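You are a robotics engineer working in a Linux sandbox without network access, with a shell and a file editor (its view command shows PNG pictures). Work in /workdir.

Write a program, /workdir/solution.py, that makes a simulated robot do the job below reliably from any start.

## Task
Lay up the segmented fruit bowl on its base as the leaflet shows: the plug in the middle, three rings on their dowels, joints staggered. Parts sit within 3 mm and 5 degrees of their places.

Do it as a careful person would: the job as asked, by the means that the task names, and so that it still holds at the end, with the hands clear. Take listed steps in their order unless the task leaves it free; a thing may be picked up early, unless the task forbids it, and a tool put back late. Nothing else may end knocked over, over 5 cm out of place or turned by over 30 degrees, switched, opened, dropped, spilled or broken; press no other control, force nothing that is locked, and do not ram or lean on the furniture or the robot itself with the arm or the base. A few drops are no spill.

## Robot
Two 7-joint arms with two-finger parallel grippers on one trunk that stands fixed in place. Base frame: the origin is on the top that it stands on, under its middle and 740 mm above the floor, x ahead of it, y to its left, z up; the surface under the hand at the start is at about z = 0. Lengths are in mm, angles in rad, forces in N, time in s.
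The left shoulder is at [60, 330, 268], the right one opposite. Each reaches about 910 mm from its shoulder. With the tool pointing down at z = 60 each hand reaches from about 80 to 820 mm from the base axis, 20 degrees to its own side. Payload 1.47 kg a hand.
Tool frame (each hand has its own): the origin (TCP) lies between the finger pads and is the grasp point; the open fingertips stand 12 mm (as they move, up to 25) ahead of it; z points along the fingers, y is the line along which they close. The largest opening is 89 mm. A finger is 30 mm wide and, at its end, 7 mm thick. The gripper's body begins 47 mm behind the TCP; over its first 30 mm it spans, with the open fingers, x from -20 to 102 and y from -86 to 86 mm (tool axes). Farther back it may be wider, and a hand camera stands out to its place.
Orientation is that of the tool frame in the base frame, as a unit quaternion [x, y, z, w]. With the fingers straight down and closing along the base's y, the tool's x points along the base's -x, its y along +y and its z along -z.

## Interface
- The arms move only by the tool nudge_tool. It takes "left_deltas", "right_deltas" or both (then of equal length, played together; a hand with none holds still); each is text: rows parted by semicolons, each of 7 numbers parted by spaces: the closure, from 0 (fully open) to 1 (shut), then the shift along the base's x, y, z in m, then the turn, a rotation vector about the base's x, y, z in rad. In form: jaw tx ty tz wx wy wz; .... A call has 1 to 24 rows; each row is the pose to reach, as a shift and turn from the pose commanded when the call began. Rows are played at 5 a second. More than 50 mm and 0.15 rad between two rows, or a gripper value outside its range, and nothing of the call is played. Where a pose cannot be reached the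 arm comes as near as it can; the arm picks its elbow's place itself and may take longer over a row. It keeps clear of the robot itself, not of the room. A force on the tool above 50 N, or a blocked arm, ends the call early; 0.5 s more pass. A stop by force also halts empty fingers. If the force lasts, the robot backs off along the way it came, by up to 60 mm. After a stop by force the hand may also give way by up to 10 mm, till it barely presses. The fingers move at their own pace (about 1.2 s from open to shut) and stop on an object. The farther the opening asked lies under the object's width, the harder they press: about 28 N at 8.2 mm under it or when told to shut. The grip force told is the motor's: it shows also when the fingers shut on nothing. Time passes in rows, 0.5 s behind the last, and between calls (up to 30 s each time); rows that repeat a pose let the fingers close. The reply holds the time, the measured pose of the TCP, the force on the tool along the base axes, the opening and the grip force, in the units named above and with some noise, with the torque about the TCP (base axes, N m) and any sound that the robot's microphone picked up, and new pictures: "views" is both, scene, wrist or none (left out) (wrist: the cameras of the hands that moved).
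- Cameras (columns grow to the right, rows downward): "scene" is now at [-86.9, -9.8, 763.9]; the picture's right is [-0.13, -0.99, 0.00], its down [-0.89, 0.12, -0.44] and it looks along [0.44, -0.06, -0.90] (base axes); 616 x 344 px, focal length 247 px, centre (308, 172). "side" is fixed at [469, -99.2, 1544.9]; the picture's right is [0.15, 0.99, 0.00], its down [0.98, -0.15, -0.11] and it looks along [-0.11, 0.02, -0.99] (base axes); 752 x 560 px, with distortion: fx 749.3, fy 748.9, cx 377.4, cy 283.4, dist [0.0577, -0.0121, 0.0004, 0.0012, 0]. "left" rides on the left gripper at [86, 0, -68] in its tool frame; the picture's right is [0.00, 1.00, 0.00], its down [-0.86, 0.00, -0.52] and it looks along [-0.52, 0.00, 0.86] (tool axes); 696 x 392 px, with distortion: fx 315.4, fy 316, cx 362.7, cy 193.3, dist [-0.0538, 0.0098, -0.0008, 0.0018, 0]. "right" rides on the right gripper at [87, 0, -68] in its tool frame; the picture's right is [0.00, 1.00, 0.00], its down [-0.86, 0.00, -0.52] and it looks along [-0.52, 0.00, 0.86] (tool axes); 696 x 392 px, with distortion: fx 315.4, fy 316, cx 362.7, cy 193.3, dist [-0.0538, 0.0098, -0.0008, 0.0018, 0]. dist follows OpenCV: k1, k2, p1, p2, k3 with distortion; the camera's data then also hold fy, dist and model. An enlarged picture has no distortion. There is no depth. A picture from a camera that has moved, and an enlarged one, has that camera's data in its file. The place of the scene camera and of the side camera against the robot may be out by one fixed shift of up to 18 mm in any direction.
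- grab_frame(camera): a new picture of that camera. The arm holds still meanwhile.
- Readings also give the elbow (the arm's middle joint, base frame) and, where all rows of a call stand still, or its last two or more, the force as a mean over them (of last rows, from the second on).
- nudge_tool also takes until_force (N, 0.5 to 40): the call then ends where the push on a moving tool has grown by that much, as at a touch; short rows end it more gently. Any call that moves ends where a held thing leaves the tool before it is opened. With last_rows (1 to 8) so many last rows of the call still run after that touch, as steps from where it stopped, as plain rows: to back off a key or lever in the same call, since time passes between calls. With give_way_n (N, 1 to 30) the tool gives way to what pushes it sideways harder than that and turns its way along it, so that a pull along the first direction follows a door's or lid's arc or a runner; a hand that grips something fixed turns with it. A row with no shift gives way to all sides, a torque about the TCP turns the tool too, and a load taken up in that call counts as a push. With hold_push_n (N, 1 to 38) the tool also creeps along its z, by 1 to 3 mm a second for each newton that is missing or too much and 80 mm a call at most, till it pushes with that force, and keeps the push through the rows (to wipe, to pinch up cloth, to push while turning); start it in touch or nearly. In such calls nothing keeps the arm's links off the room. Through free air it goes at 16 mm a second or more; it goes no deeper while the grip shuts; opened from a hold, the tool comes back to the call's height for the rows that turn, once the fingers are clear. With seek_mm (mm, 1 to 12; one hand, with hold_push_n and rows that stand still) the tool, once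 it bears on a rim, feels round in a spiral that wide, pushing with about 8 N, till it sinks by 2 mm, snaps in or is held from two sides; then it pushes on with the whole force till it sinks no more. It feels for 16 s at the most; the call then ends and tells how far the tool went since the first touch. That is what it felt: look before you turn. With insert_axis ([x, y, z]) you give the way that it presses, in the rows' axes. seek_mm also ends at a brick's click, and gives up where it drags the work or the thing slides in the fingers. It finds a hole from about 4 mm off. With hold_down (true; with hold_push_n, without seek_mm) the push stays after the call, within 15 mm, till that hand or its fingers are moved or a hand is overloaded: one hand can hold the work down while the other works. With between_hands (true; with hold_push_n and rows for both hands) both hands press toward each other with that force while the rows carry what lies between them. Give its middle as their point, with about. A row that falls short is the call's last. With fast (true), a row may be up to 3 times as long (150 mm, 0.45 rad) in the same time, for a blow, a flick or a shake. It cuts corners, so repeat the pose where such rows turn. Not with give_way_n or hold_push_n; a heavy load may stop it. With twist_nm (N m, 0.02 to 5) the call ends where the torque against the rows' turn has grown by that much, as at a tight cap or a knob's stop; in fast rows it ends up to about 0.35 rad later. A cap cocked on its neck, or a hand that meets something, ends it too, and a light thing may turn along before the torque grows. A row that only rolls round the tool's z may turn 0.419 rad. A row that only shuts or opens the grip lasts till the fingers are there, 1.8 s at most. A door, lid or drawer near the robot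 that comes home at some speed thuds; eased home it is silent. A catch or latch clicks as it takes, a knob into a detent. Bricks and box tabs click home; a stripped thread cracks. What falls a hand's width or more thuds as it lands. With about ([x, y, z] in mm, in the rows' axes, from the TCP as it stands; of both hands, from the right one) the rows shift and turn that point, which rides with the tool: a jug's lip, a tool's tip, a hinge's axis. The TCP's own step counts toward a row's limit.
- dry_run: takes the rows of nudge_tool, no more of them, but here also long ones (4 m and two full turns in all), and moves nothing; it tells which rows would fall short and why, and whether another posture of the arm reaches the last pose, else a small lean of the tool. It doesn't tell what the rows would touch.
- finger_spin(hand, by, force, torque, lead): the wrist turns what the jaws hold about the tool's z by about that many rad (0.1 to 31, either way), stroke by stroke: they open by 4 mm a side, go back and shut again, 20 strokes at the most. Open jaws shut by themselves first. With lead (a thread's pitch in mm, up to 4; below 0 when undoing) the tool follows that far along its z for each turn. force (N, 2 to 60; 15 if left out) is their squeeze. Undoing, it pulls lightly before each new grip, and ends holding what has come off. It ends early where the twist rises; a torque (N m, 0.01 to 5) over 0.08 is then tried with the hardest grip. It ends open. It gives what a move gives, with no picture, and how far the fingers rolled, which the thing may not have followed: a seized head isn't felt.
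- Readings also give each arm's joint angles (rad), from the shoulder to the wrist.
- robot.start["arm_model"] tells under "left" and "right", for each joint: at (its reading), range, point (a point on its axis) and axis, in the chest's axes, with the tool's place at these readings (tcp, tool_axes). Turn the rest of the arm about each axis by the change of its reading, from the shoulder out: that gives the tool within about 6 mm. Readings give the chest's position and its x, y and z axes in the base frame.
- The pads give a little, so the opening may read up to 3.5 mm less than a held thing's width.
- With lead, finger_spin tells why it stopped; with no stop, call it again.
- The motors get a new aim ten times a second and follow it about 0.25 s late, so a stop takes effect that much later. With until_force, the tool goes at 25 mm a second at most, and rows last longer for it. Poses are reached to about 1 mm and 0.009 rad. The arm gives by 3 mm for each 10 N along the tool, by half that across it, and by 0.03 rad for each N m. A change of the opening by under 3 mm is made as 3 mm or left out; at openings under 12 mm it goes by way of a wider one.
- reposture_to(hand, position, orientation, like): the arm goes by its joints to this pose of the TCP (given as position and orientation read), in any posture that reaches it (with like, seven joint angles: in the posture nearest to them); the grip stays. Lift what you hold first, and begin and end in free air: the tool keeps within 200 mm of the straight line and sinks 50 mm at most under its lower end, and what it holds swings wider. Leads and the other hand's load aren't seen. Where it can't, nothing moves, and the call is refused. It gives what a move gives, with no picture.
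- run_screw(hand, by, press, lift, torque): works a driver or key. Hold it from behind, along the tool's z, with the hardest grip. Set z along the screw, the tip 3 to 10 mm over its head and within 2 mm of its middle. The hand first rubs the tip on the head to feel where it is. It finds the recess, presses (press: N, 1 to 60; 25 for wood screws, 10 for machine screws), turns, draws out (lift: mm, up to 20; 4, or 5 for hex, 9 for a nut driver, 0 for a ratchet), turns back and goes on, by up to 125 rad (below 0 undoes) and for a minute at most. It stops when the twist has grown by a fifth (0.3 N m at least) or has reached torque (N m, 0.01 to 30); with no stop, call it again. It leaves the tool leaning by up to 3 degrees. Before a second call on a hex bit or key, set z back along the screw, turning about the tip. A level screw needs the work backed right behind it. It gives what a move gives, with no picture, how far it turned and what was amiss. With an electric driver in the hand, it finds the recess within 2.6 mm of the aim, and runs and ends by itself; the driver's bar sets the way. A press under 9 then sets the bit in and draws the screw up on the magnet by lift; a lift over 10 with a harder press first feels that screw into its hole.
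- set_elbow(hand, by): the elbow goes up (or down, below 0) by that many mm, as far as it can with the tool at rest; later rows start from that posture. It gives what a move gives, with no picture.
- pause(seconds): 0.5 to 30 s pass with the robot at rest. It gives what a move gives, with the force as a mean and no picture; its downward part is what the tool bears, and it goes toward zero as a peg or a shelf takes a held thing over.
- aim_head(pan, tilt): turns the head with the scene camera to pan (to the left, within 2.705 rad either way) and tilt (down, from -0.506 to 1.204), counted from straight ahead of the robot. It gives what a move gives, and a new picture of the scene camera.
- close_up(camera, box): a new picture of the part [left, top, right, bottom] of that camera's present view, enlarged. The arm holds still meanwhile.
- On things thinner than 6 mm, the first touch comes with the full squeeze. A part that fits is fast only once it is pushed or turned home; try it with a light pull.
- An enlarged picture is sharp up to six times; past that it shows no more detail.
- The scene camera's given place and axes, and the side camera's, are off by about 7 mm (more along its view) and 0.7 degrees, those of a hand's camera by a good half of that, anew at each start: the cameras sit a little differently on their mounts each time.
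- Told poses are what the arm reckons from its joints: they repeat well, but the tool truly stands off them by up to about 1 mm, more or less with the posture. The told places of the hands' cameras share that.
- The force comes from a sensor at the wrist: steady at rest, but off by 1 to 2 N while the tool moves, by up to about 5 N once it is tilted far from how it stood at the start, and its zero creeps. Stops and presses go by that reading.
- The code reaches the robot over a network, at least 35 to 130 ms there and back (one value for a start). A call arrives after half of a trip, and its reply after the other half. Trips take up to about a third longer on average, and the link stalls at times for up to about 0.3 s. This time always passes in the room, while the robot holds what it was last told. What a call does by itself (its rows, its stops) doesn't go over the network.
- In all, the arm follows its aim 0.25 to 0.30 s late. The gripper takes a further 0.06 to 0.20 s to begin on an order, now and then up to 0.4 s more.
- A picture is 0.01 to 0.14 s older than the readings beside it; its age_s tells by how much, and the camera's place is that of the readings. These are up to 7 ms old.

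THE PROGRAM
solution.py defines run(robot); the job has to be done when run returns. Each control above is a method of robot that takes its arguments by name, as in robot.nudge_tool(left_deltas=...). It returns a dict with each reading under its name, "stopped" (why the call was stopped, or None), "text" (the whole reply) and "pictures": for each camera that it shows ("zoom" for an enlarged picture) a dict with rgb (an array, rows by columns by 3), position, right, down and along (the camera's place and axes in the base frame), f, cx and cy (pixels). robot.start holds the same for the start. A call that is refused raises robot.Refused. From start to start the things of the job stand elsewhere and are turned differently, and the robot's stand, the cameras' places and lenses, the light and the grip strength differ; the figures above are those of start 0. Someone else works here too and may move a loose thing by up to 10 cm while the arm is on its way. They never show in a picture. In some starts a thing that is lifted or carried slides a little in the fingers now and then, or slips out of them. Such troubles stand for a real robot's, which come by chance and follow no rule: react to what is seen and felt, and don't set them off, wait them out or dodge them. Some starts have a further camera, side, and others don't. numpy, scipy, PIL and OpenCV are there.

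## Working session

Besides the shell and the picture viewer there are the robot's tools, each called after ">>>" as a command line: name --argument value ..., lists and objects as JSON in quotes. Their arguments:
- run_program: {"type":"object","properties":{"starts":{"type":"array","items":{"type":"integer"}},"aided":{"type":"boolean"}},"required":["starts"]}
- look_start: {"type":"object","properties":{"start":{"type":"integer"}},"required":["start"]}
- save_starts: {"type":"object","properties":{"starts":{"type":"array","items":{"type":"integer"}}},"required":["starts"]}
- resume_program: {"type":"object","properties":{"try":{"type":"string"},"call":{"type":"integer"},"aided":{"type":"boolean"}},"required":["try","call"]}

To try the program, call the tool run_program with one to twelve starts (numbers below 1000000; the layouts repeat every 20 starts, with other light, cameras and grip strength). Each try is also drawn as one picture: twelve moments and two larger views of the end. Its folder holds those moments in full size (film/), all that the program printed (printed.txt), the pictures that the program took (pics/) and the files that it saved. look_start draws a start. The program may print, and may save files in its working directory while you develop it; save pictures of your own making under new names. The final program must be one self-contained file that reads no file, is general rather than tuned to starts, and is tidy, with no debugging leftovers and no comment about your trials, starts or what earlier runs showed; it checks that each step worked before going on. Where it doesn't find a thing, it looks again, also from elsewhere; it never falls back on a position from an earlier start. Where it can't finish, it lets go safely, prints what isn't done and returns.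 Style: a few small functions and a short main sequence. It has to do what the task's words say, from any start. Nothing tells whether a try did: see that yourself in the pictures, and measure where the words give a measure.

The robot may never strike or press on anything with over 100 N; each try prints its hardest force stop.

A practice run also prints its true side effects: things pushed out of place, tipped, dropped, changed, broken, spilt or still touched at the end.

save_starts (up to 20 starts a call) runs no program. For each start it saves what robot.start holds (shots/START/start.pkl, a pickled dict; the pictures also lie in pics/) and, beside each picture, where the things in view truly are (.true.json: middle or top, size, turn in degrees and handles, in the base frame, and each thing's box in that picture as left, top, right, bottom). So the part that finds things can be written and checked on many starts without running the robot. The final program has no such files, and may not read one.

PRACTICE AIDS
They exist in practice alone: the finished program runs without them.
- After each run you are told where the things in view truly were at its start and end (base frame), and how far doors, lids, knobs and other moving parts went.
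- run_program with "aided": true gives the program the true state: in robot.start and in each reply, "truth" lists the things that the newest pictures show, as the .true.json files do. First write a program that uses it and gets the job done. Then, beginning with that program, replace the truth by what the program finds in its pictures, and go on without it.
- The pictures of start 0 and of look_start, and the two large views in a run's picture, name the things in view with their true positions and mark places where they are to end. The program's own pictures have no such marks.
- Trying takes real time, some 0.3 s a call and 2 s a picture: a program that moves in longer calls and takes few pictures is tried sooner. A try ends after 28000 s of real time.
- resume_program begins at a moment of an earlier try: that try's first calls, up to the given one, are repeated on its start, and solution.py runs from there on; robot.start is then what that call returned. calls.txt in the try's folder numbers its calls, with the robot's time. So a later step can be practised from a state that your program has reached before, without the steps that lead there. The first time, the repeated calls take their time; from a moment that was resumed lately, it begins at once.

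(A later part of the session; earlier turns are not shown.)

```bash
cd /workdir/work; wc -l p*.py; cat build.sh; cat p1_shapes.py
```

```text
  274 p1_shapes.py
  274 p2_vision.py
  303 p3_motion.py
  414 p4_task.py
  115 p5_debug.py
 1380 total
#!/bin/bash
cd /workdir
cat work/p1_shapes.py work/p2_vision.py work/p3_motion.py work/p4_task.py > solution.py
if [ "$1" != final ]; then cat work/p5_debug.py >> solution.py; fi
if [ "$1" = quiet ]; then echo "VERBOSE = False" >> solution.py; fi
python3 -c "import ast;ast.parse(open('solution.py').read())" && wc -l solution.py
"""Lay up the segmented fruit bowl: the plug, then three staggered rings on their dowels.

Lengths are in mm and angles in degrees, except joint angles (rad). A pose is a 4 x 4 matrix in
the base frame. The "hand frame" is the tool frame turned half round its y, so that its z is up
when the fingers point down; the hand's camera then sits on its -x side.
"""
import contextlib
import functools
import itertools
from collections import namedtuple

import cv2
import numpy as np
from scipy import ndimage
from scipy.optimize import least_squares
from scipy.spatial.distance import cdist
from scipy.spatial.transform import Rotation

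MAT, BIRCH, WALNUT, YEW, PAPER, UNKNOWN = range(6)
# holes and dowels: (radius, angle to either side); seat: height, and turn of the first seat
Kind = namedtuple("Kind", "wood inner outer height holes dowels seat turn count")
KINDS = {
    "base": Kind(BIRCH, 0, 75.6, 52, None, (56, 30), 0, 0, 1),
    "plug": Kind(YEW, 0, 15, 25, None, None, 44, 0, 1),
    "small": Kind(BIRCH, 45, 80, 20, (56, 30), (70, 22.5), 52, 0, 4),
    "medium": Kind(WALNUT, 60, 96, 20, (70, 22.5), (86, 22.5), 72, 45, 4),
    "large": Kind(BIRCH, 76, 108, 20, (86, 22.5), None, 92, 0, 4),
}
ORDER = ("plug", "small", "medium", "large")
DOWEL_RADIUS, DOWEL_HEIGHT, HOLE_RADIUS, SOCKET_RADIUS, JOINT_GAP = 4, 12, 4.4, 15.2, 0.4
STAND_RADIUS, STAND_HEIGHT = 55, 34
LEAFLET_WIDTH, LEAFLET_DEPTH, LEAFLET_HEIGHT, LEAFLET_RUN = 420, 195, 265, 140
FLIP = np.diag([-1.0, 1.0, -1.0, 1.0])
inv = np.linalg.inv
norm = np.linalg.norm


class Stuck(Exception):
    """The job cannot go on."""


class Setback(Exception):
    """A step failed or would fail; another way may still work."""


# ---------------------------------------------------------------- geometry

def pose(x=0.0, y=0.0, z=0.0, yaw=0.0, pitch=0.0, roll=0.0):
    matrix = np.eye(4)
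    matrix[:3, :3] = Rotation.from_euler("ZYX", [yaw, pitch, roll], degrees=True).as_matrix()
    matrix[:3, 3] = x, y, z
    return matrix


def numbers(matrix):
    """The six numbers that pose() takes."""
    return np.r_[matrix[:3, 3], Rotation.from_matrix(matrix[:3, :3]).as_euler("ZYX", degrees=True)]


def twist(vector):
    """Pose from a shift and a rotation vector."""
    matrix = np.eye(4)
    matrix[:3, :3] = cv2.Rodrigues(np.radians(vector[3:6], dtype=float))[0]
    matrix[:3, 3] = vector[:3]
    return matrix


def offset(start, end):
    """Shift and rotation vector, in the base's axes, from one pose to another."""
    turn = cv2.Rodrigues(end[:3, :3] @ start[:3, :3].T)[0][:, 0]
    return np.concatenate([end[:3, 3] - start[:3, 3], np.degrees(turn)])


def shifted(matrix, shift):
    return twist(np.r_[shift, 0, 0, 0]) @ matrix


def steps(start, end, shift=35, turn=7):
    """Poses on the straight way from start to end, no farther apart than shift and turn."""
    whole = offset(start, end)
    count = int(max(norm(whole[:3]) / shift, norm(whole[3:]) / turn)) + 1
    turned = shifted(start, -start[:3, 3])
    return [shifted(twist(whole * (index + 1) / count) @ turned, start[:3, 3]) for index in range(count)]


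def moved(matrix, points):
    return points @ matrix[:3, :3].T + matrix[:3, 3]


def polar(radius, angle, z=0.0):
    angle = np.radians(angle)
    return np.stack(np.broadcast_arrays(radius * np.cos(angle), radius * np.sin(angle), z), -1)


def bearing(vector):
    return np.degrees(np.arctan2(vector[1], vector[0]))


def lattice(*axes):
    return np.array(list(itertools.product(*axes)), float)


def arc(centre, radius, start, end, spacing=2.5):
    """Points and tangents along a level arc."""
    count = max(5, int(np.radians(end - start) * radius / spacing))
    angles = start + (np.arange(count) + 0.5) / count * (end - start)
    return np.hstack([centre + polar(radius, angles), polar(1, angles + 90)])


def line(start, end, spacing=2.0):
    """Points and tangents along a straight edge."""
    length = norm(end - start)
    shares = np.linspace(0, 1, max(3, int(length / spacing)) + 2)[1:-1, None]
    return np.hstack([start + shares * (end - start), 0 * shares + (end - start) / length])


def peg_outline(foot, radius, height, chamfer, eye):
    """What outlines an upright, chamfered cylinder seen from eye."""
    near = bearing(eye - foot)
    top = np.array([0, 0, height - chamfer])
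    sides = [foot + polar(radius, near + side) for side in (-85, 85)]
    return [arc(foot, radius, near - 70, near + 70, 1.5),
            arc(foot + top, radius, near + 100, near + 260, 1.5),
            *(line(side, side + top, 1.5) for side in sides)]


class Thing:
    """The base, the plug or a segment. Its frame lies on its underside, on the bowl's axis."""

    def __init__(self, name, where):
        self.name, self.kind, self.pose, self.trust = name, KINDS[name], where, -np.inf
        kind = self.kind
        self.pivot = np.array([(kind.inner + kind.outer) / 2 if kind.inner else 0, 0, kind.height / 2])
        quarters = (0, 90, 180, 270) if name == "base" else (0,)
        self.dowels = [polar(kind.dowels[0], quarter + side * kind.dowels[1], kind.height)
                       for quarter in quarters for side in (-1, 1)] if kind.dowels else []
        # where it first meets its seat: its two holes, or its lower rim
        self.mouths = (polar(kind.holes[0], (-kind.holes[1], kind.holes[1])) if kind.holes else
                       polar(kind.outer, (0, 120, 240)))

    @property
    def middle(self):
        return moved(self.pose, self.pivot)

    def distance(self, points):
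        """Signed distance of points from the thing; it errs on the near side."""
        kind = self.kind
        x, y, z = np.moveaxis((points - self.pose[:3, 3]) @ self.pose[:3, :3], -1, 0)
        radius, y, x = np.hypot(x, y), abs(y), x if kind.inner else abs(x)
        gap = np.maximum(radius - kind.outer, abs(z - kind.height / 2) - kind.height / 2)
        if kind.inner:
            gap = np.maximum(gap, np.maximum(kind.inner - radius, (y - x) * 0.707 + JOINT_GAP))
        if self.name == "base":
            gap = np.maximum(gap, np.minimum(STAND_HEIGHT - z, radius - STAND_RADIUS))
            x, y = np.maximum(x, y), np.minimum(x, y)
        if kind.dowels:
            foot = self.dowels[1]
            gap = np.minimum(gap, np.maximum(np.hypot(x - foot[0], y - foot[1]) - DOWEL_RADIUS,
                                             abs(z - foot[2]) - DOWEL_HEIGHT))
        return gap

    def edges(self, eye):
        """Points and tangents of the edges that may show from eye, in the base frame."""
        kind, eye = self.kind, moved(inv(self.pose), eye)
        top = np.array([0, 0, kind.height])
        found = [edge for foot in self.dowels
                 for edge in peg_outline(foot, DOWEL_RADIUS, DOWEL_HEIGHT, 1.5, eye)]
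        if self.name == "base":
            found += [arc(top, kind.outer, 0, 360), arc(top, SOCKET_RADIUS, 0, 360)]
        elif self.name == "plug":
            found += peg_outline(np.array([0, 0, 1.0]), kind.outer, kind.height - 1, 1, eye)
            found.append(arc(top, kind.outer - 0.5, bearing(eye) - 70, bearing(eye) + 70, 1.5))
        else:
            for face in (0 * top, top):
                found += [arc(face, radius, -43, 43) for radius in (kind.inner, kind.outer)]
                for side in (-1, 1):
                    back = face + polar(JOINT_GAP, -45 * side)
                    found.append(line(back + polar(kind.inner, 45 * side), back + polar(kind.outer, 45 * side)))
            found += [arc(top + polar(kind.holes[0], side * kind.holes[1]), HOLE_RADIUS, 0, 360, 1.5)
                      for side in (-1, 1)]
        found = np.vstack(found)
        return moved(self.pose, found[:, :3]), found[:, 3:] @ self.pose[:3, :3].T

    def face(self):
        """Points on its top, a little inside the rim."""
        kind = self.kind
        angles = np.linspace(-41, 41, 12) if kind.inner else np.arange(0, 360, 45)
        radii = np.linspace(kind.inner + 5, kind.outer - 5, 3)
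        return moved(self.pose, polar(radii[:, None], angles, kind.height).reshape(-1, 3))

    def overlaps(self, other):
        return min(self.distance(other.face() - (0, 0, 10)).min(), other.distance(self.face() - (0, 0, 10)).min()) < 0

    def hull(self):
        """Points on the rims of its top and underside, and on its dowels."""
        kind = self.kind
        angles = np.linspace(-45, 45, 19) if kind.inner else np.arange(0, 360, 15)
        floor = STAND_HEIGHT if self.name == "base" else 0
        rims = [polar(radius, angles, z) for radius in (kind.inner, (kind.inner + kind.outer) / 2, kind.outer)
                for z in (floor, kind.height)]
        return moved(self.pose, np.vstack(rims + [foot + [0, 0, DOWEL_HEIGHT] for foot in self.dowels]))


class Leaflet:
    """The leaning leaflet. Its frame lies in the middle of its front edge, x to its back."""

    def __init__(self, where, width=LEAFLET_WIDTH):
        self.pose, self.width = where, width

    def distance(self, points):
        x, y, z = np.moveaxis(moved(inv(self.pose), points), -1, 0)
        face = (z * LEAFLET_RUN - x * LEAFLET_HEIGHT) / np.hypot(LEAFLET_RUN, LEAFLET_HEIGHT)
        return np.max([face, abs(y) - self.width / 2, z - LEAFLET_HEIGHT, x - LEAFLET_DEPTH], 0)

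    def hull(self):
        sides = (-self.width / 2, self.width / 2)
        return moved(self.pose, np.vstack([lattice((0, LEAFLET_DEPTH), sides, (0,)),
                                           lattice((LEAFLET_RUN, LEAFLET_DEPTH), sides, (LEAFLET_HEIGHT,))]))


class Room:
    """The walls, the window sill and the next bench round the base, and the robot's columns."""

    def __init__(self, base, feet):
        self.base, self.feet = base, feet

    def distance(self, points):
        x, y, z = np.moveaxis(points - self.base.pose[:3, 3], -1, 0)
        gaps = [398 - x, y + 603, np.maximum(y + 567, 183 - z), np.max([y + 514, abs(z - 198) - 15, x - 200], 0),
                np.maximum(630 - y, z - 270)]
        x, y, z = np.moveaxis(points, -1, 0)
        gaps += [np.maximum(np.hypot(x - foot[0], y - foot[1]) - 64, z - 335) for foot in self.feet]
        gaps += [np.hypot(x + 0.15 * (z - 110), y) - 25, np.maximum(np.hypot(x, y) - 51, z - 78),
                 np.max([abs(x) - 71, abs(y) - 29, abs(z - 93) - 21], 0)]
        return np.min(gaps, 0)


def clearance(points, obstacles):
    return np.min([obstacle.distance(points).min(-1) for obstacle in obstacles], 0)


def tip_reach(opening):
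    """How far the fingertips stand ahead of the TCP: the fingers swing on 55 mm links."""
    return np.sqrt(55 ** 2 - (opening / 2 - 9) ** 2) - 29.9


def finger_thickness(height):
    return np.interp(height, (0, 10, 11, 38, 42, 73, 80, 104), (7, 7, 13.5, 13.5, 17, 48, 48, 28))


class Fingers:
    """The two fingers, as what they hide from the hand's camera."""

    def __init__(self, where, opening):
        self.pose, self.opening = where, opening

    def distance(self, points):
        x, y, z = np.moveaxis(moved(inv(self.pose), points), -1, 0)
        out, height = abs(y) - self.opening / 2, z + tip_reach(self.opening)
        return np.max([abs(x) - 15.5, -out, out - finger_thickness(height), -height], 0)


@functools.cache
def hand_hull(opening):
    """Points on the fingers and, with some room to spare, on the gripper and its camera."""
    heights = np.r_[0:80:5.5, 80:105:12]
    fingers = [(x * (15 if height < 67 else 7), side * (opening / 2 + out), height - tip_reach(opening))
               for height in heights for out in (0, finger_thickness(height))
               for x in (-1, -0.5, 0, 0.5, 1) for side in (-1, 1)]
    body = lattice(np.linspace(-27, 27, 4), np.linspace(-55, 55, 7), (45, 70, 95, 120, 145))
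    camera = lattice((-114, -95, -76), (-16, 0, 16), (62, 82, 104))
    fittings = np.vstack([lattice((58,), (-20, 20), (82, 122)), lattice((0,), (-57, 57), (150, 175))])
    flange = np.vstack([polar(44, np.arange(0, 360, 30), z) for z in (150, 175, 200, 225)])
    return np.vstack([fingers, body, camera, fittings, flange])
```

```bash
cd /workdir/work; cat p2_vision.py
```

```text
# ---------------------------------------------------------------- seeing

CELL = 3.0
PLAN_X, PLAN_Y = np.arange(-120, 900, CELL), np.arange(-1000, 1000, CELL)
# log(red / green) and log(green / blue) of each material, less those of the mat
TINTS = np.array([(0, 0), (0.39, 0.27), (0.40, 0.04), (0.66, 0.36), (0.15, -0.14)])
# how far a fit may move a thing along and about its own x, y and z
LYING = (10, 10, 0.01, 0.01, 0.01, 10)
STANDING = (10, 10, 0.01, 0.01, 0.01, 0.01)
FREE = (10, 10, 10, 5, 5, 10)
HELD = (0.5, 0.2, 0.3, 0.1, 0.3, 0.3)
SLIPPED = (6, 1, 6, 0.3, 6, 3)
STEADY = (2, 2, 0.5, 0.15, 0.15, 1)
Fit = namedtuple("Fit", "pose support count")


class View:
    """A picture with its camera; trim corrects where the camera was told to be."""

    def __init__(self, picture, trim=np.eye(4), fingers=None):
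        self.picture, self.fingers = picture, [fingers] if fingers else []
        self.rgb = cv2.GaussianBlur(picture["rgb"].astype(np.float32), (0, 0), 0.7)
        self.told = pose(*picture["position"])
        axes = np.array([picture["right"], picture["down"], picture["along"]]).T
        self.told[:3, :3] = Rotation.from_matrix(axes).as_matrix()
        self.pose = self.told @ trim
        self.eye = self.pose[:3, 3]

    def project(self, points):
        """Pixel coordinates; far outside the picture for what the lens cannot see."""
        picture = self.picture
        k1, k2, p1, p2, _ = picture.get("dist", np.zeros(5))
        x, y, z = np.moveaxis((points - self.eye) @ self.pose[:3, :3], -1, 0)
        x, y = x / np.maximum(z, 1e-3), y / np.maximum(z, 1e-3)
        square = np.minimum(x * x + y * y, 3)
        gain = 1 + k1 * square + k2 * square ** 2
        column = (x * gain + 2 * p1 * x * y + p2 * (square + 2 * x * x)) * picture["f"]
        row = (y * gain + p1 * (square + 2 * y * y) + 2 * p2 * x * y) * picture.get("fy", picture["f"])
        pixels = np.stack([column + picture["cx"] - 0.5, row + picture["cy"] - 0.5], -1)
        return np.where(square[..., None] < 3, pixels, -1000.0)

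    def sample(self, pixels):
        return cv2.remap(self.rgb, pixels.astype(np.float32), None, cv2.INTER_LINEAR,
                         borderMode=cv2.BORDER_REPLICATE)

    def shows(self, points, blockers):
        """Which points lie in the picture with nothing in front of them."""
        pixels = self.project(points)
        seen = ((pixels > 3) & (pixels < np.array(self.rgb.shape[1::-1]) - 4)).all(-1)
        rays = self.eye - points[seen]
        steps = np.r_[2:12:2, 12:40:3.5, 40:130:6]
        samples = points[seen, None] + steps[:, None] * (rays / norm(rays, axis=1, keepdims=True))[:, None]
        gaps = np.min([blocker.distance(samples) for blocker in blockers + self.fingers], 0)
        seen[seen] = (gaps > np.minimum(0.15 * steps - 0.4, 1.5)).all(1)
        return seen

    def materials(self):
        """Each pixel's material, told by its tint against the mat, the least red thing in view."""
        logs = np.log(cv2.GaussianBlur(self.rgb, (0, 0), 0.8) + 2)
        tint, light = logs[..., :2] - logs[..., 1:], logs[..., 1]
        usable = (light > 3.2) & (light < 5.3)
        mat = usable & (tint[..., 0] <= np.percentile(tint[usable, 0], 6) + 0.06)
        misses = norm((tint - np.median(tint[mat], 0))[:, :, None] - TINTS, axis=-1)
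        light = light - np.median(light[mat])
        labels = misses.argmin(-1).astype(np.uint8)
        labels[(misses.min(-1) > 0.2) | (light < -1.7) | ((labels == PAPER) & (light < 0.1))] = UNKNOWN
        return labels

    def material(self, points):
        pixels = self.project(points).astype(np.float32).reshape(-1, points.shape[-2], 2)
        return cv2.remap(self.materials, pixels, None, cv2.INTER_NEAREST, borderValue=UNKNOWN).reshape(points.shape[:-1])

    def shares(self, part, blockers):
        """The shares of a part's top that show as its wood, and as mat."""
        face = part.face()
        labels = np.where(self.shows(face, blockers), self.material(face), UNKNOWN)
        return np.mean(labels == part.kind.wood), np.mean(labels == MAT)

    def plan(self, height, blockers=()):
        """The materials on a level plane, as a grid over PLAN_X and PLAN_Y."""
        points = np.stack(np.broadcast_arrays(PLAN_X[:, None], PLAN_Y, height), -1)
        labels = self.material(points)
        labels[norm(points[..., :2] - self.eye[:2], axis=-1) > 1.9 * (self.eye[2] - height)] = UNKNOWN
        for blocker in blockers:
            rays = blocker.hull() - self.eye
            shadow = self.eye + rays * ((height - self.eye[2]) / np.minimum(rays[:, 2:], -20))
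            cells = ((shadow[:, 1::-1] - (PLAN_Y[0], PLAN_X[0])) / CELL).astype(np.int32)
            cv2.fillConvexPoly(labels, cv2.convexHull(cells), UNKNOWN)
        return labels

    def match(self, points, tangents, reach):
        """For each model edge point: the picture's edge across it within reach mm, if any."""
        start = self.project(points)
        along = self.project(points + 0.1 * tangents) - start
        along /= norm(along, axis=1, keepdims=True) + 1e-9
        across = along[:, ::-1] * (-1, 1)
        span = max(2.5, reach * self.picture["f"] / np.median(norm(points - self.eye, axis=1)))
        steps = np.arange(-round(2 * span) - 1, round(2 * span) + 2) / 2
        grid = start[:, None] + steps[:, None] * across[:, None]
        colours = np.mean([self.sample(grid + shift * along[:, None]) for shift in (-1.2, 0, 1.2)], 0)
        slope = 2 * norm(np.gradient(colours, axis=1), axis=2) / np.sqrt(colours.mean(2) + 10)
        before, here, after = slope[:, :-2], slope[:, 1:-1], slope[:, 2:]
        peaks = np.where((here >= before) & (here >= after) & (here > 0.3), here, 0)
        best = np.arange(len(start)), (np.sqrt(peaks) * np.exp(-(steps[1:-1] / span) ** 2)).argmax(1)
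        bend = np.minimum(before[best] - 2 * here[best] + after[best], -1e-6)
        shift = steps[1:-1][best[1]] + 0.5 * np.clip((before[best] - after[best]) / (2 * bend), -1, 1)
        return start + shift[:, None] * across, across, peaks[best] > 0, span


def fit(view, things, freedom, blockers=(), reaches=(8, 6, 4, 2.5, 1.5, 1), frame=None):
    """Move things, as one body, till their edges lie on the picture's. Gives the first one's pose."""
    frame = things[0].pose @ pose(*things[0].pivot) if frame is None else frame
    points, tangents = map(np.vstack, zip(*(thing.edges(view.eye) for thing in things)))
    seen = view.shows(points, [*things, *blockers])
    if seen.sum() < 25:
        return Fit(things[0].pose, 0.0, 0)
    points, tangents = moved(inv(frame), points[seen]), tangents[seen]
    state, prior = np.zeros(6), np.diag(2.0 / np.square(freedom))

    def placed(vector):
        return moved(frame @ twist(vector), points)

    for reach in reaches:
        targets, across, found, span = view.match(placed(state), tangents, reach)
        for _ in range(3):
            miss, *nudged = [((view.project(placed(state + step)) - targets) * across).sum(1)
                             for step in np.vstack([np.zeros(6), 0.01 * np.eye(6)])]
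            slopes = (np.array(nudged) - miss) / 0.01
            weighted = slopes * found / (1 + (4 * miss / span) ** 2)
            state -= np.linalg.solve(weighted @ slopes.T + prior, weighted @ miss + prior @ state)
    support = np.mean(found & (abs(miss) < 0.9))
    return Fit(frame @ twist(state) @ inv(frame) @ things[0].pose, support, len(points))


def plan_offsets(points, yaws):
    """Offsets into a flattened plan of these points, turned by each of the yaws."""
    cells = np.round([moved(pose(yaw=yaw), points)[:, :2] / CELL for yaw in yaws]).astype(int)
    return cells[..., 0] * len(PLAN_Y) + cells[..., 1]


def plan_means(values, cells, offsets):
    return np.array([values.take(cells[:, None] + row, mode="clip").mean(1) for row in offsets]).T


def plan_point(cell):
    return PLAN_X[cell // len(PLAN_Y)], PLAN_Y[cell % len(PLAN_Y)]


@functools.cache
def stencil(name):
    """Yaws, and for each the plan offsets of a thing's body and of a band round it."""
    thing = Thing(name, np.eye(4))
    steps = np.arange(-126, 127, {"plug": 3, "base": 12}.get(name, 7))
    points = lattice(steps, steps, (0,))
    gap = thing.distance(points + [thing.pivot[0], 0, thing.kind.height - 9.9])
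    yaws = np.arange(0, 360, 6) if thing.kind.inner else np.zeros(1)
    return yaws, plan_offsets(points[gap < -1], yaws), plan_offsets(points[(gap > 9) & (gap < 18)], yaws)


def spot(labels, name):
    """Rough poses, with a score, at which such a thing lying on the mat would explain a plan."""
    wood, mat = labels == KINDS[name].wood, labels == MAT
    near = ndimage.maximum_filter(ndimage.minimum_filter(wood, 3), 11)
    near &= ndimage.maximum_filter(mat, 61 if name == "base" else 25)
    if KINDS[name].inner:
        near[::2] = near[:, ::2] = False
    cells = np.flatnonzero(near)
    yaws, body, band = stencil(name)
    evidence = wood.astype(np.float32) - mat
    inside, around = plan_means(evidence, cells, body), -plan_means(evidence, cells, band)
    scores = np.where((inside > 0.4) & (around > 0.25), 0.6 * inside + 0.4 * around, 0)
    while scores.size and scores.max() > 0.45:
        cell, turn = np.unravel_index(scores.argmax(), scores.shape)
        where = pose(*plan_point(cells[cell]), 0, yaws[turn]) @ pose(-Thing(name, None).pivot[0])
        yield scores.max(), Thing(name, where)
        scores[norm(np.transpose(plan_point(cells)) - plan_point(cells[cell]), axis=1) < 45] = 0


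def find_base(view, freedom=LYING):
    """The bare base in this view, or None."""
    for _, base in spot(view.plan(KINDS["base"].height - 7), "base"):
        dowels = np.array(base.dowels) + [0, 0, DOWEL_HEIGHT / 2]
        for freedom_now in (STANDING, freedom):
            turns = [base.pose @ pose(yaw=yaw) for yaw in range(-45, 45, 2)]
            shade = view.sample(view.project(np.array([moved(turn, dowels) for turn in turns]))).sum((1, 2))
            base.pose = turns[shade.argmin()]
            base.pose, support, count = fit(view, [base], freedom_now)
        if support > 0.55 and count > 120:
            return base
    return None


def slid(part, angle):
    """A copy of the part, slid along its own arc."""
    return Thing(part.name, part.pose @ pose(yaw=angle))


def find_parts(view, blockers):
    """The plug and the segments that lie on the mat in this view, each with how far to trust it."""
    labels, guesses, parts = view.plan(10, blockers), [], []
    for name in ORDER:
        for _, rough in spot(labels, name):
            if view.shares(rough, blockers)[1] > 0.25:
                continue
            for part in [slid(rough, angle) for angle in ((0, -5, 5) if rough.kind.inner else (0,))]:
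                for reaches in ((8, 6, 4), (3, 2, 1.5, 1)):
                    part.pose, support, _ = fit(view, [part], LYING if part.kind.inner else STANDING, blockers, reaches)
                wood, mat = view.shares(part, blockers)
                part.trust = support + wood - 3 * mat - norm(part.middle - view.eye) / 500
                if support > 0.6 and wood > 0.45 and mat < 0.06:
                    guesses.append(part)
                if support > 0.85:
                    break
    for part in sorted(guesses, key=lambda part: -part.trust):
        if not any(part.overlaps(other) for other in parts):
            parts.append(part)
    return parts


def find_leaflet(view, base):
    """The leaflet behind the base, by the paper inside its rim and the mat outside; or None."""
    def rim(inset):
        slope = np.array([LEAFLET_RUN, 0, LEAFLET_HEIGHT]) / np.hypot(LEAFLET_RUN, LEAFLET_HEIGHT)
        front = lattice((0,), np.linspace(-195, 195, 20), (0,)) + np.maximum(inset * slope, (inset, 0, 0) if inset < 0 else 0)
        if inset < 0:
            front = lattice((inset,), np.linspace(-195, 195, 20), (0,))
        return np.vstack([front, [rise * slope + (0, side * (LEAFLET_WIDTH / 2 - inset), 0)
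                                  for rise in range(10, 110, 10) for side in (-1, 1)]])

    places = base.pose[:3, 3] + lattice(range(120, 250, 5), range(-240, 240, 5), (0,))
    best, found = 0.9, None
    for yaw in np.arange(-12, 12.1, 1.5):
        inside, outside = (view.material(places[:, None] + moved(pose(yaw=yaw), rim(inset))) for inset in (5, -5))
        scores = ((inside == PAPER) * 1.0 - (inside == MAT) + (outside == MAT) - (outside == PAPER)).mean(1)
        if scores.max() > best:
            best, found = scores.max(), Leaflet(pose(*places[scores.argmax()], yaw), LEAFLET_WIDTH + 8)
    return found


def calibrate(sightings):
    """From views of the base, each with its pose as seen there: the camera's trim, and the base."""
    marks = np.vstack([polar(KINDS["base"].outer, np.arange(0, 360, 30), KINDS["base"].height),
                       np.array(sightings[0][1].dowels) + (0, 0, DOWEL_HEIGHT)])
    first = numbers(sightings[0][1].pose)[[0, 1, 3]]
    seen = []
    for view, base in sightings:
        quarters = round((first[2] - numbers(base.pose)[3]) / 90)
        seen.append((view, view.project(moved(base.pose @ pose(yaw=90 * quarters), marks))))

    def misses(state):
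        where = pose(*state[6:8], 0, state[8])
        return np.concatenate([
            (view.project(moved(view.pose @ inv(view.told @ twist(state)) @ where, marks)) - pixels).ravel()
            for view, pixels in seen] + [state[:6] * (0.1, 0.1, 0.1, 1, 1, 1)])

    solved = least_squares(misses, np.r_[np.zeros(6), first], loss="cauchy")
    return twist(solved.x), pose(*solved.x[6:8], 0, solved.x[8]), np.percentile(abs(solved.fun), 90)


def fit_held(view, part, pads, blockers):
    """Fit a part that is held between the pads, where it may have slid or tipped."""
    best = fit(view, [part], HELD, blockers, (1.2, 1, 0.8), pads)
    for down, along, tip in itertools.product((0, 5), (0, -5, 5), (0, -8, 8)):
        if best.support > 0.72:
            break
        guess = Thing(part.name, pads @ pose(along, 0, -down, 0, tip) @ inv(pads) @ part.pose)
        guess.pose = fit(view, [guess], SLIPPED, blockers, (5, 4, 2.5), pads).pose
        other = fit(view, [guess], SLIPPED, blockers, (1.5, 1, 0.8), pads)
        if other.support > best.support + 0.05:
            best = other
    return best
```

```bash
cd /workdir/work; cat p3_motion.py
```

```text
# ---------------------------------------------------------------- moving

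LINK_RADIUS, FULL_OPENING, HOVER = 50, 88.9, 85
BERTH = 132  # what the robot keeps free round the middle line of the other arm
TIGHT, ROOMY = 2.5, 22  # least clearance of straight moves, and of swings
HEIGHTS = (150, 200, 260, 340)
# changes of the joints that raise the hand, draw it in, and turn the elbow to either side
BENDS = np.array([(0, -0.1, 0, -0.25, 0, 0.3, 0), (0, -0.3, 0, 0.3, 0, 0, 0),
                  (-0.5, 0, 0.5, 0, 0, 0, 0), (0.5, 0, -0.5, 0, 0, 0, 0)])
# an imagined state of an arm, and the legs that lead there: (pose, joint angles or None if straight)
Course = namedtuple("Course", "pose joints legs")
# pose: the hand's, in the part's frame; square: fit for laying the part on the bowl
Grip = namedtuple("Grip", "name pose width square cost")
# pull: the shift that gets the part out from under the bowl's rim or the bracket of the head's pole
Grasp = namedtuple("Grasp", "part grip opening pull cost")


class Linkage:
    """The geometry of one arm, for planning its ways."""

    def __init__(self, start, side):
        self.side, self.sign = side, 1 if side == "left" else -1
        model = {key: np.array(value) for key, value in start["arm_model"][side].items()}
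        self.rest, self.range, self.points = model["at"], model["range"].T, model["point"]
        self.axes = model["axis"] / norm(model["axis"], axis=1, keepdims=True)
        self.screws = np.zeros((7, 4, 4))
        self.screws[:, :3, :3] = np.cross(np.eye(3), self.axes[:, None])
        self.screws[:, :3, 3] = np.cross(self.points, self.axes)
        self.chest, self.tool = pose(*start["chest position"]), pose(*model["tcp"])
        self.chest[:3, :3], self.tool[:3, :3] = np.transpose(start["chest axes"]), model["tool_axes"].T
        self.foot = moved(self.chest, self.points[0]) * (1, 1, 0)
        self.barred = []  # poses that the robot fell short of

    def chain(self, joints):
        """The hand's pose, and each joint's place and axis, at these joint angles (or rows of them)."""
        angles = (joints - self.rest)[..., None, None]
        turns = np.eye(4) + np.sin(angles) * self.screws + (1 - np.cos(angles)) * (self.screws @ self.screws)
        frames = np.stack(list(itertools.accumulate(np.moveaxis(turns, -3, 0), np.matmul, initial=self.chest))[1:], -3)
        points, axes = ((frames[..., :3, :3] @ vectors[..., None])[..., 0] for vectors in (self.points, self.axes))
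        return frames[..., 6, :, :] @ self.tool @ FLIP, points + frames[..., :3, 3], axes

    def links(self, joints):
        """Middles of balls that fill the arm from the elbow on; elbow and wrist bulge outward."""
        points, axes = (np.moveaxis(vectors, -2, 0) for vectors in self.chain(joints)[1:])
        elbow, wrist = points[3] + 68 * self.sign * axes[3], points[5] + 50 * self.sign * axes[5]
        waist = points[5] + 0.55 * axes[4] * ((points[3] - points[5]) * axes[4]).sum(-1, keepdims=True)
        return np.stack([*points[[2, 3, 5, 6]], *np.linspace(elbow, waist, 4), *np.linspace(wrist, waist, 4)], -2)

    def solve(self, joints, goal, free=1, spare=0):
        """The nearest joint angles for a pose, as the robot would choose them; free masks the joints."""
        for _ in range(14):
            hand, points, axes = self.chain(joints)
            miss = offset(hand, goal) * (1, 1, 1, 3.5, 3.5, 3.5)
            if norm(miss) < 0.5:
                joints = (joints + np.pi) % (2 * np.pi) - np.pi
                if (np.minimum(joints - self.range[0], self.range[1] - joints) > spare).all():
                    return joints
                break
            slopes = np.hstack([np.cross(axes, hand[:3, 3] - points), 200 * axes]) * np.reshape(free, (-1, 1))
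            step = slopes @ np.linalg.solve(slopes.T @ slopes + 20 * np.eye(6), miss)
            joints = joints + step / max(1, 2 * abs(step).max())
        raise Setback("a pose is out of reach")

    def postures(self, goal, obstacles):
        """Courses that stand at the goal, with the elbow up and a little to either side; the roomiest first."""
        turn, found = np.radians(bearing(goal[:3, 3] - self.foot)) * self.axes[0, 2], []
        for swivel in (0.3, -0.3, 0.8, -0.8):
            guess = np.array([turn - swivel, 0, swivel, 1.9, 0, 1.25, 0])
            hand, _, axes = self.chain(guess)
            guess[6] = np.radians(offset(hand, goal)[3:] @ axes[6])
            with contextlib.suppress(Setback):
                found.append(Course(goal, self.solve(guess, goal, np.arange(7) != 2, np.r_[[0.08] * 6, 0.27]), []))
        return sorted(found, key=lambda course: -min(self.elbow_room(course, obstacles), 40))

    def elbow_room(self, course, obstacles):
        return clearance(self.links(course.joints), obstacles) - LINK_RADIUS

    def straight(self, course, goal, body, obstacles, margin=TIGHT):
        """The course continued straight to the goal; body (points in the hand frame) must keep clear."""
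        if norm(offset(course.pose, goal)) < 1:
            return course
        joints = np.array(list(itertools.accumulate(steps(course.pose, goal), self.solve, initial=course.joints)))
        hands = np.array([course.pose] + steps(course.pose, goal, 12))
        if (abs(np.diff(joints, axis=0)).max() > 0.6 or any(norm(offset(goal, bar)) < 25 for bar in self.barred)
                or not keeps_clear(swept(hands, body), obstacles, margin)
                or not keeps_clear(self.links(joints), obstacles, LINK_RADIUS)):
            raise Setback(f"the {self.side} arm has no clear way")
        return Course(goal, joints[-1], course.legs + [(goal, None)])

    def swing(self, course, end, body, obstacles, bend=None):
        """The course continued to these joint angles, all joints turning evenly, or with a bend halfway."""
        corners = [course.joints, end] if bend is None else [course.joints, (course.joints + end) / 2 + bend, end]
        joints = np.vstack([course.joints, *spaced(corners, (14, 14, 8, 12, 8, 8, 4))])
        if not (keeps_clear(self.links(joints), obstacles, LINK_RADIUS)
                and keeps_clear(swept(self.chain(joints)[0], body), obstacles, ROOMY, strict=True)):
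            raise Setback(f"the {self.side} arm has no clear way")
        stops = np.vstack(spaced(corners, [0.85] * 6 + [0]))
        return Course(self.chain(end)[0], end, course.legs + list(zip(self.chain(stops)[0], stops)))

    def exits(self, course, body, obstacles):
        """The course continued up to each of the heights in turn, and aside where the room is cramped."""
        asides = np.vstack([np.zeros(3), polar(45, np.arange(0, 360, 30))])
        for height in HEIGHTS:
            with contextlib.suppress(Setback):
                course = self.straight(course, shifted(course.pose, (0, 0, max(0, height - course.pose[2, 3]))), body, obstacles)
            with contextlib.suppress(Setback):
                for _ in range(2):
                    hands = moved(course.pose, body) + asides[:, None]
                    gaps = np.minimum(clearance(hands, obstacles[:2]), clearance(hands, obstacles[2:3]) + 20)
                    if gaps[0] < 55:
                        course = self.straight(course, shifted(course.pose, asides[gaps.argmax()]), body, obstacles)
            yield course

    def travels(self, course, errands, body, obstacles):
        """For each errand (poses to go through straight) that can be run: its number, and the course."""
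        starts = functools.cache(lambda: list(self.exits(course, body, obstacles)))
        for number, goals in enumerate(errands):
            if clearance(np.vstack([moved(goal, body) for goal in goals]), obstacles) < TIGHT:
                continue
            for end in self.postures(goals[-1], obstacles):
                found = self.elbow_room(end, obstacles) > 0 and self.join(starts(), end, goals[0], body, obstacles)
                if found:
                    yield number, found
                    break

    def join(self, starts, end, before, body, obstacles):
        """The lowest clear course from one of the starts to the end, by way of a pose before it; or None."""
        with contextlib.suppress(Setback):
            backs = self.exits(self.straight(end, before, body, obstacles), body, obstacles)
            for start, back in zip(starts, backs):
                if clearance(np.vstack([moved(start.pose, body), moved(back.pose, body)]), obstacles) < ROOMY:
                    continue
                for bend in (None, *BENDS):
                    with contextlib.suppress(Setback):
                        across = self.swing(start, back.joints, body, obstacles, bend)
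                        return end._replace(legs=across.legs + back.legs[-2::-1] + [(end.pose, None)])
        return None

    def travel(self, course, goals, body, obstacles):
        """The course continued up, across as low as is clear, and down through the goals."""
        for _, found in self.travels(course, [goals], body, obstacles):
            return found
        raise Setback(f"the {self.side} arm has no clear way")


class Arm(Linkage):
    """One arm with its hand and camera. load is the grip on the part that it holds, if any."""

    def __init__(self, robot, side):
        super().__init__(robot.start, side)
        self.robot, self.jaw, self.trim, self.load = robot, 0.0, np.eye(4), None
        self.read(robot.start)

    def read(self, reply):
        self.pose = pose(*reply[self.side + "_position"])
        self.pose[:3, :3] = Rotation.from_quat(reply[self.side + "_orientation"]).as_matrix() @ FLIP[:3, :3]
        self.joints = np.array(reply[self.side + "_joint angles"])
        self.opening = reply[self.side + "_grip_width"]
        points, links = self.chain(self.joints)[1], self.links(self.joints)
        self.line = np.vstack([np.linspace(points[0], points[2], 6), links, np.linspace(points[3], links[-1], 4),
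                               np.linspace(points[6], self.pose[:3, 3], 4)])
        if self.load and self.opening < self.load.width - 5:
            name, self.load = self.load.name, None
            raise Setback(f"a {name} part slipped out of the {self.side} hand")
        return not reply["stopped"]

    def distance(self, points):
        """Distance of points from the berth round the arm as it stands."""
        return cdist(points.reshape(-1, 3), self.line).min(1).reshape(points.shape[:-1]) - BERTH

    def course(self):
        return Course(self.pose, self.joints, [])

    def body(self):
        return laden(self.load) if self.load else hand_hull(round(self.opening))

    def look(self):
        picture = self.robot.grab_frame(camera=self.side)["pictures"][self.side]
        return View(picture, self.trim, Fingers(self.pose, self.opening))

    def rows(self, poses):
        ways = [offset(self.pose, goal) * np.repeat((0.001, np.pi / 180), 3) for goal in poses]
        return {self.side + "_deltas": ";".join(" ".join(f"{value:.6f}" for value in (self.jaw, *way)) for way in ways)}

    def follow(self, poses, **options):
        """Go through the poses. Tells whether nothing stopped the arm."""
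        return all(self.read(self.robot.nudge_tool(**self.rows(poses[first:first + 20]), views="none", **options))
                   for first in range(0, len(poses), 20))

    def move(self, goal):
        return self.follow(steps(self.pose, goal))

    def feel(self, goal, force=10, pace=5):
        """Go slowly and straight to the goal. Tells whether nothing was in the way."""
        return self.follow(steps(self.pose, goal, pace), until_force=force)

    def press(self, force):
        self.follow([self.pose] * 8, hold_push_n=force)

    def grip(self, opening):
        self.jaw = float(np.clip(1 - opening / FULL_OPENING, 0, 1))
        self.follow([self.pose] * 3)

    def reposture(self, goal, joints):
        turn = Rotation.from_matrix((goal @ FLIP)[:3, :3]).as_quat()
        try:
            self.read(self.robot.reposture_to(hand=self.side, position=goal[:3, 3].tolist(),
                                              orientation=turn.tolist(), like=joints.tolist()))
        except self.robot.Refused:
            hands = [self.pose, *self.chain(*spaced([self.joints, joints], 4))[0]]
            self.follow([step for start, end in zip(hands, hands[1:]) for step in steps(start, end)])

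    def run(self, legs):
        for goal, joints in legs:
            if joints is not None:
                self.reposture(goal, joints)
            elif norm(offset(self.pose, goal)) > 2.5:
                self.move(goal)
            if norm(offset(self.pose, goal)) > 6:
                self.barred.append(goal)
                raise Setback(f"the {self.side} arm was stopped on its way")

    def allows(self, goal):
        """Whether the robot itself finds the straight way to the goal in reach and clear of its own body."""
        return "fall short" not in self.robot.dry_run(**self.rows(steps(self.pose, goal)))["text"]


def spaced(corners, density):
    """Joint angles from each corner to the next, about so many for each rad."""
    return [np.linspace(start, end, int((abs(end - start) * density).max()) + 2)[1:]
            for start, end in zip(corners, corners[1:])]


def swept(hands, body):
    return body @ hands[:, :3, :3].transpose(0, 2, 1) + hands[:, None, :3, 3]


def keeps_clear(points, obstacles, margin, strict=False):
    """Whether moving points keep the margin from all obstacles, or else come no nearer than at first."""
    middles = points.mean(1)
    sizes = norm(points - middles[:, None], axis=2).max(1)
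    for obstacle in obstacles:
        if isinstance(obstacle, Thing) and points[..., 2].min() > obstacle.middle[2] + 40 + margin:
            continue
        near = obstacle.distance(middles) < sizes + margin
        gaps = obstacle.distance(points[near]).min(1)
        if near.any() and gaps.min() < (min(margin, gaps[0] - 0.5) if near[0] and not strict else margin):
            return False
    return True


@functools.cache
def grips(name):
    """Ways to hold a part: across its wall anywhere, upright or leaning, or by a dowel."""
    kind, found = KINDS[name], []
    inner = np.sqrt(kind.inner ** 2 - 15 ** 2) if kind.inner else -kind.outer
    places = (itertools.product((0, -12, 12, -24, 24, -34, 34), (-90, 90)) if kind.inner else
              itertools.product((0,), range(0, 360, 20)))

    def add(tips, yaw, lean, width, square, cost):
        hand = pose(*tips + (0, 0, 15 * np.sin(np.radians(lean))), yaw, lean) @ pose(z=tip_reach(width))
        found.append(Grip(name, hand, width, square, cost + lean / 10))

    for (along, turn), lean in itertools.product(places, (0, 15, 30, 45, 55)):
        square = abs(along) <= 12 and lean <= (15 if kind.inner else 0)
        low = 11.5 if square and not kind.inner else 3.5
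        add(polar((kind.outer + inner) / 2, along, low), along + turn, lean, kind.outer - inner, square, abs(along) / 12)
    for foot, yaw, lean in itertools.product(Thing(name, None).dowels, range(0, 360, 45), (0, 30, 45)):
        add(foot + polar(-11 if lean else 0, yaw, 2.5), yaw, lean, 2 * DOWEL_RADIUS, False, 7)
    return found


def laden(grip):
    """Points on the hand and on the part that it holds, in the hand frame."""
    return np.vstack([hand_hull(round(grip.width)), Thing(grip.name, inv(grip.pose)).hull()])


def grasps(part, obstacles, centre, square):
    """The grips that have room round a lying part; centre is the bowl's."""
    near = [thing for thing in obstacles if thing.distance(part.middle) < 260]
    outward = polar(1, bearing(min(part.middle - centre, part.middle, key=norm)))

    def room(start, end, body, things):
        return clearance(np.vstack([moved(step, body) for step in steps(start, end, 12)]), things)

    for grip, play in itertools.product(grips(part.name), (14, 8)):
        hand, opening = part.pose @ grip.pose, round(grip.width + play)
        empty, full = hand_hull(opening), laden(grip)
        if (square and not grip.square) or moved(hand, empty)[:, 2].min() < TIGHT:
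            continue
        gap = room(hand @ pose(z=HOVER), hand, empty, near)
        if gap < TIGHT or room(hand @ pose(z=HOVER), hand, empty, [part]) < 1.5:
            continue
        for pull in (0, 15, 30, 45):
            out = shifted(hand, pull * outward)
            rising = room(out, shifted(out, (0, 0, 120)), full, near)
            if rising > TIGHT and room(hand, out, full, near) > 1:
                cost = max(0, 9 - min(gap, rising)) / 2 + (14 - play) / 6 + pull / 15
                yield Grasp(part, grip, opening, pull * outward, grip.cost + cost)
                if rising > 6:
                    break
```

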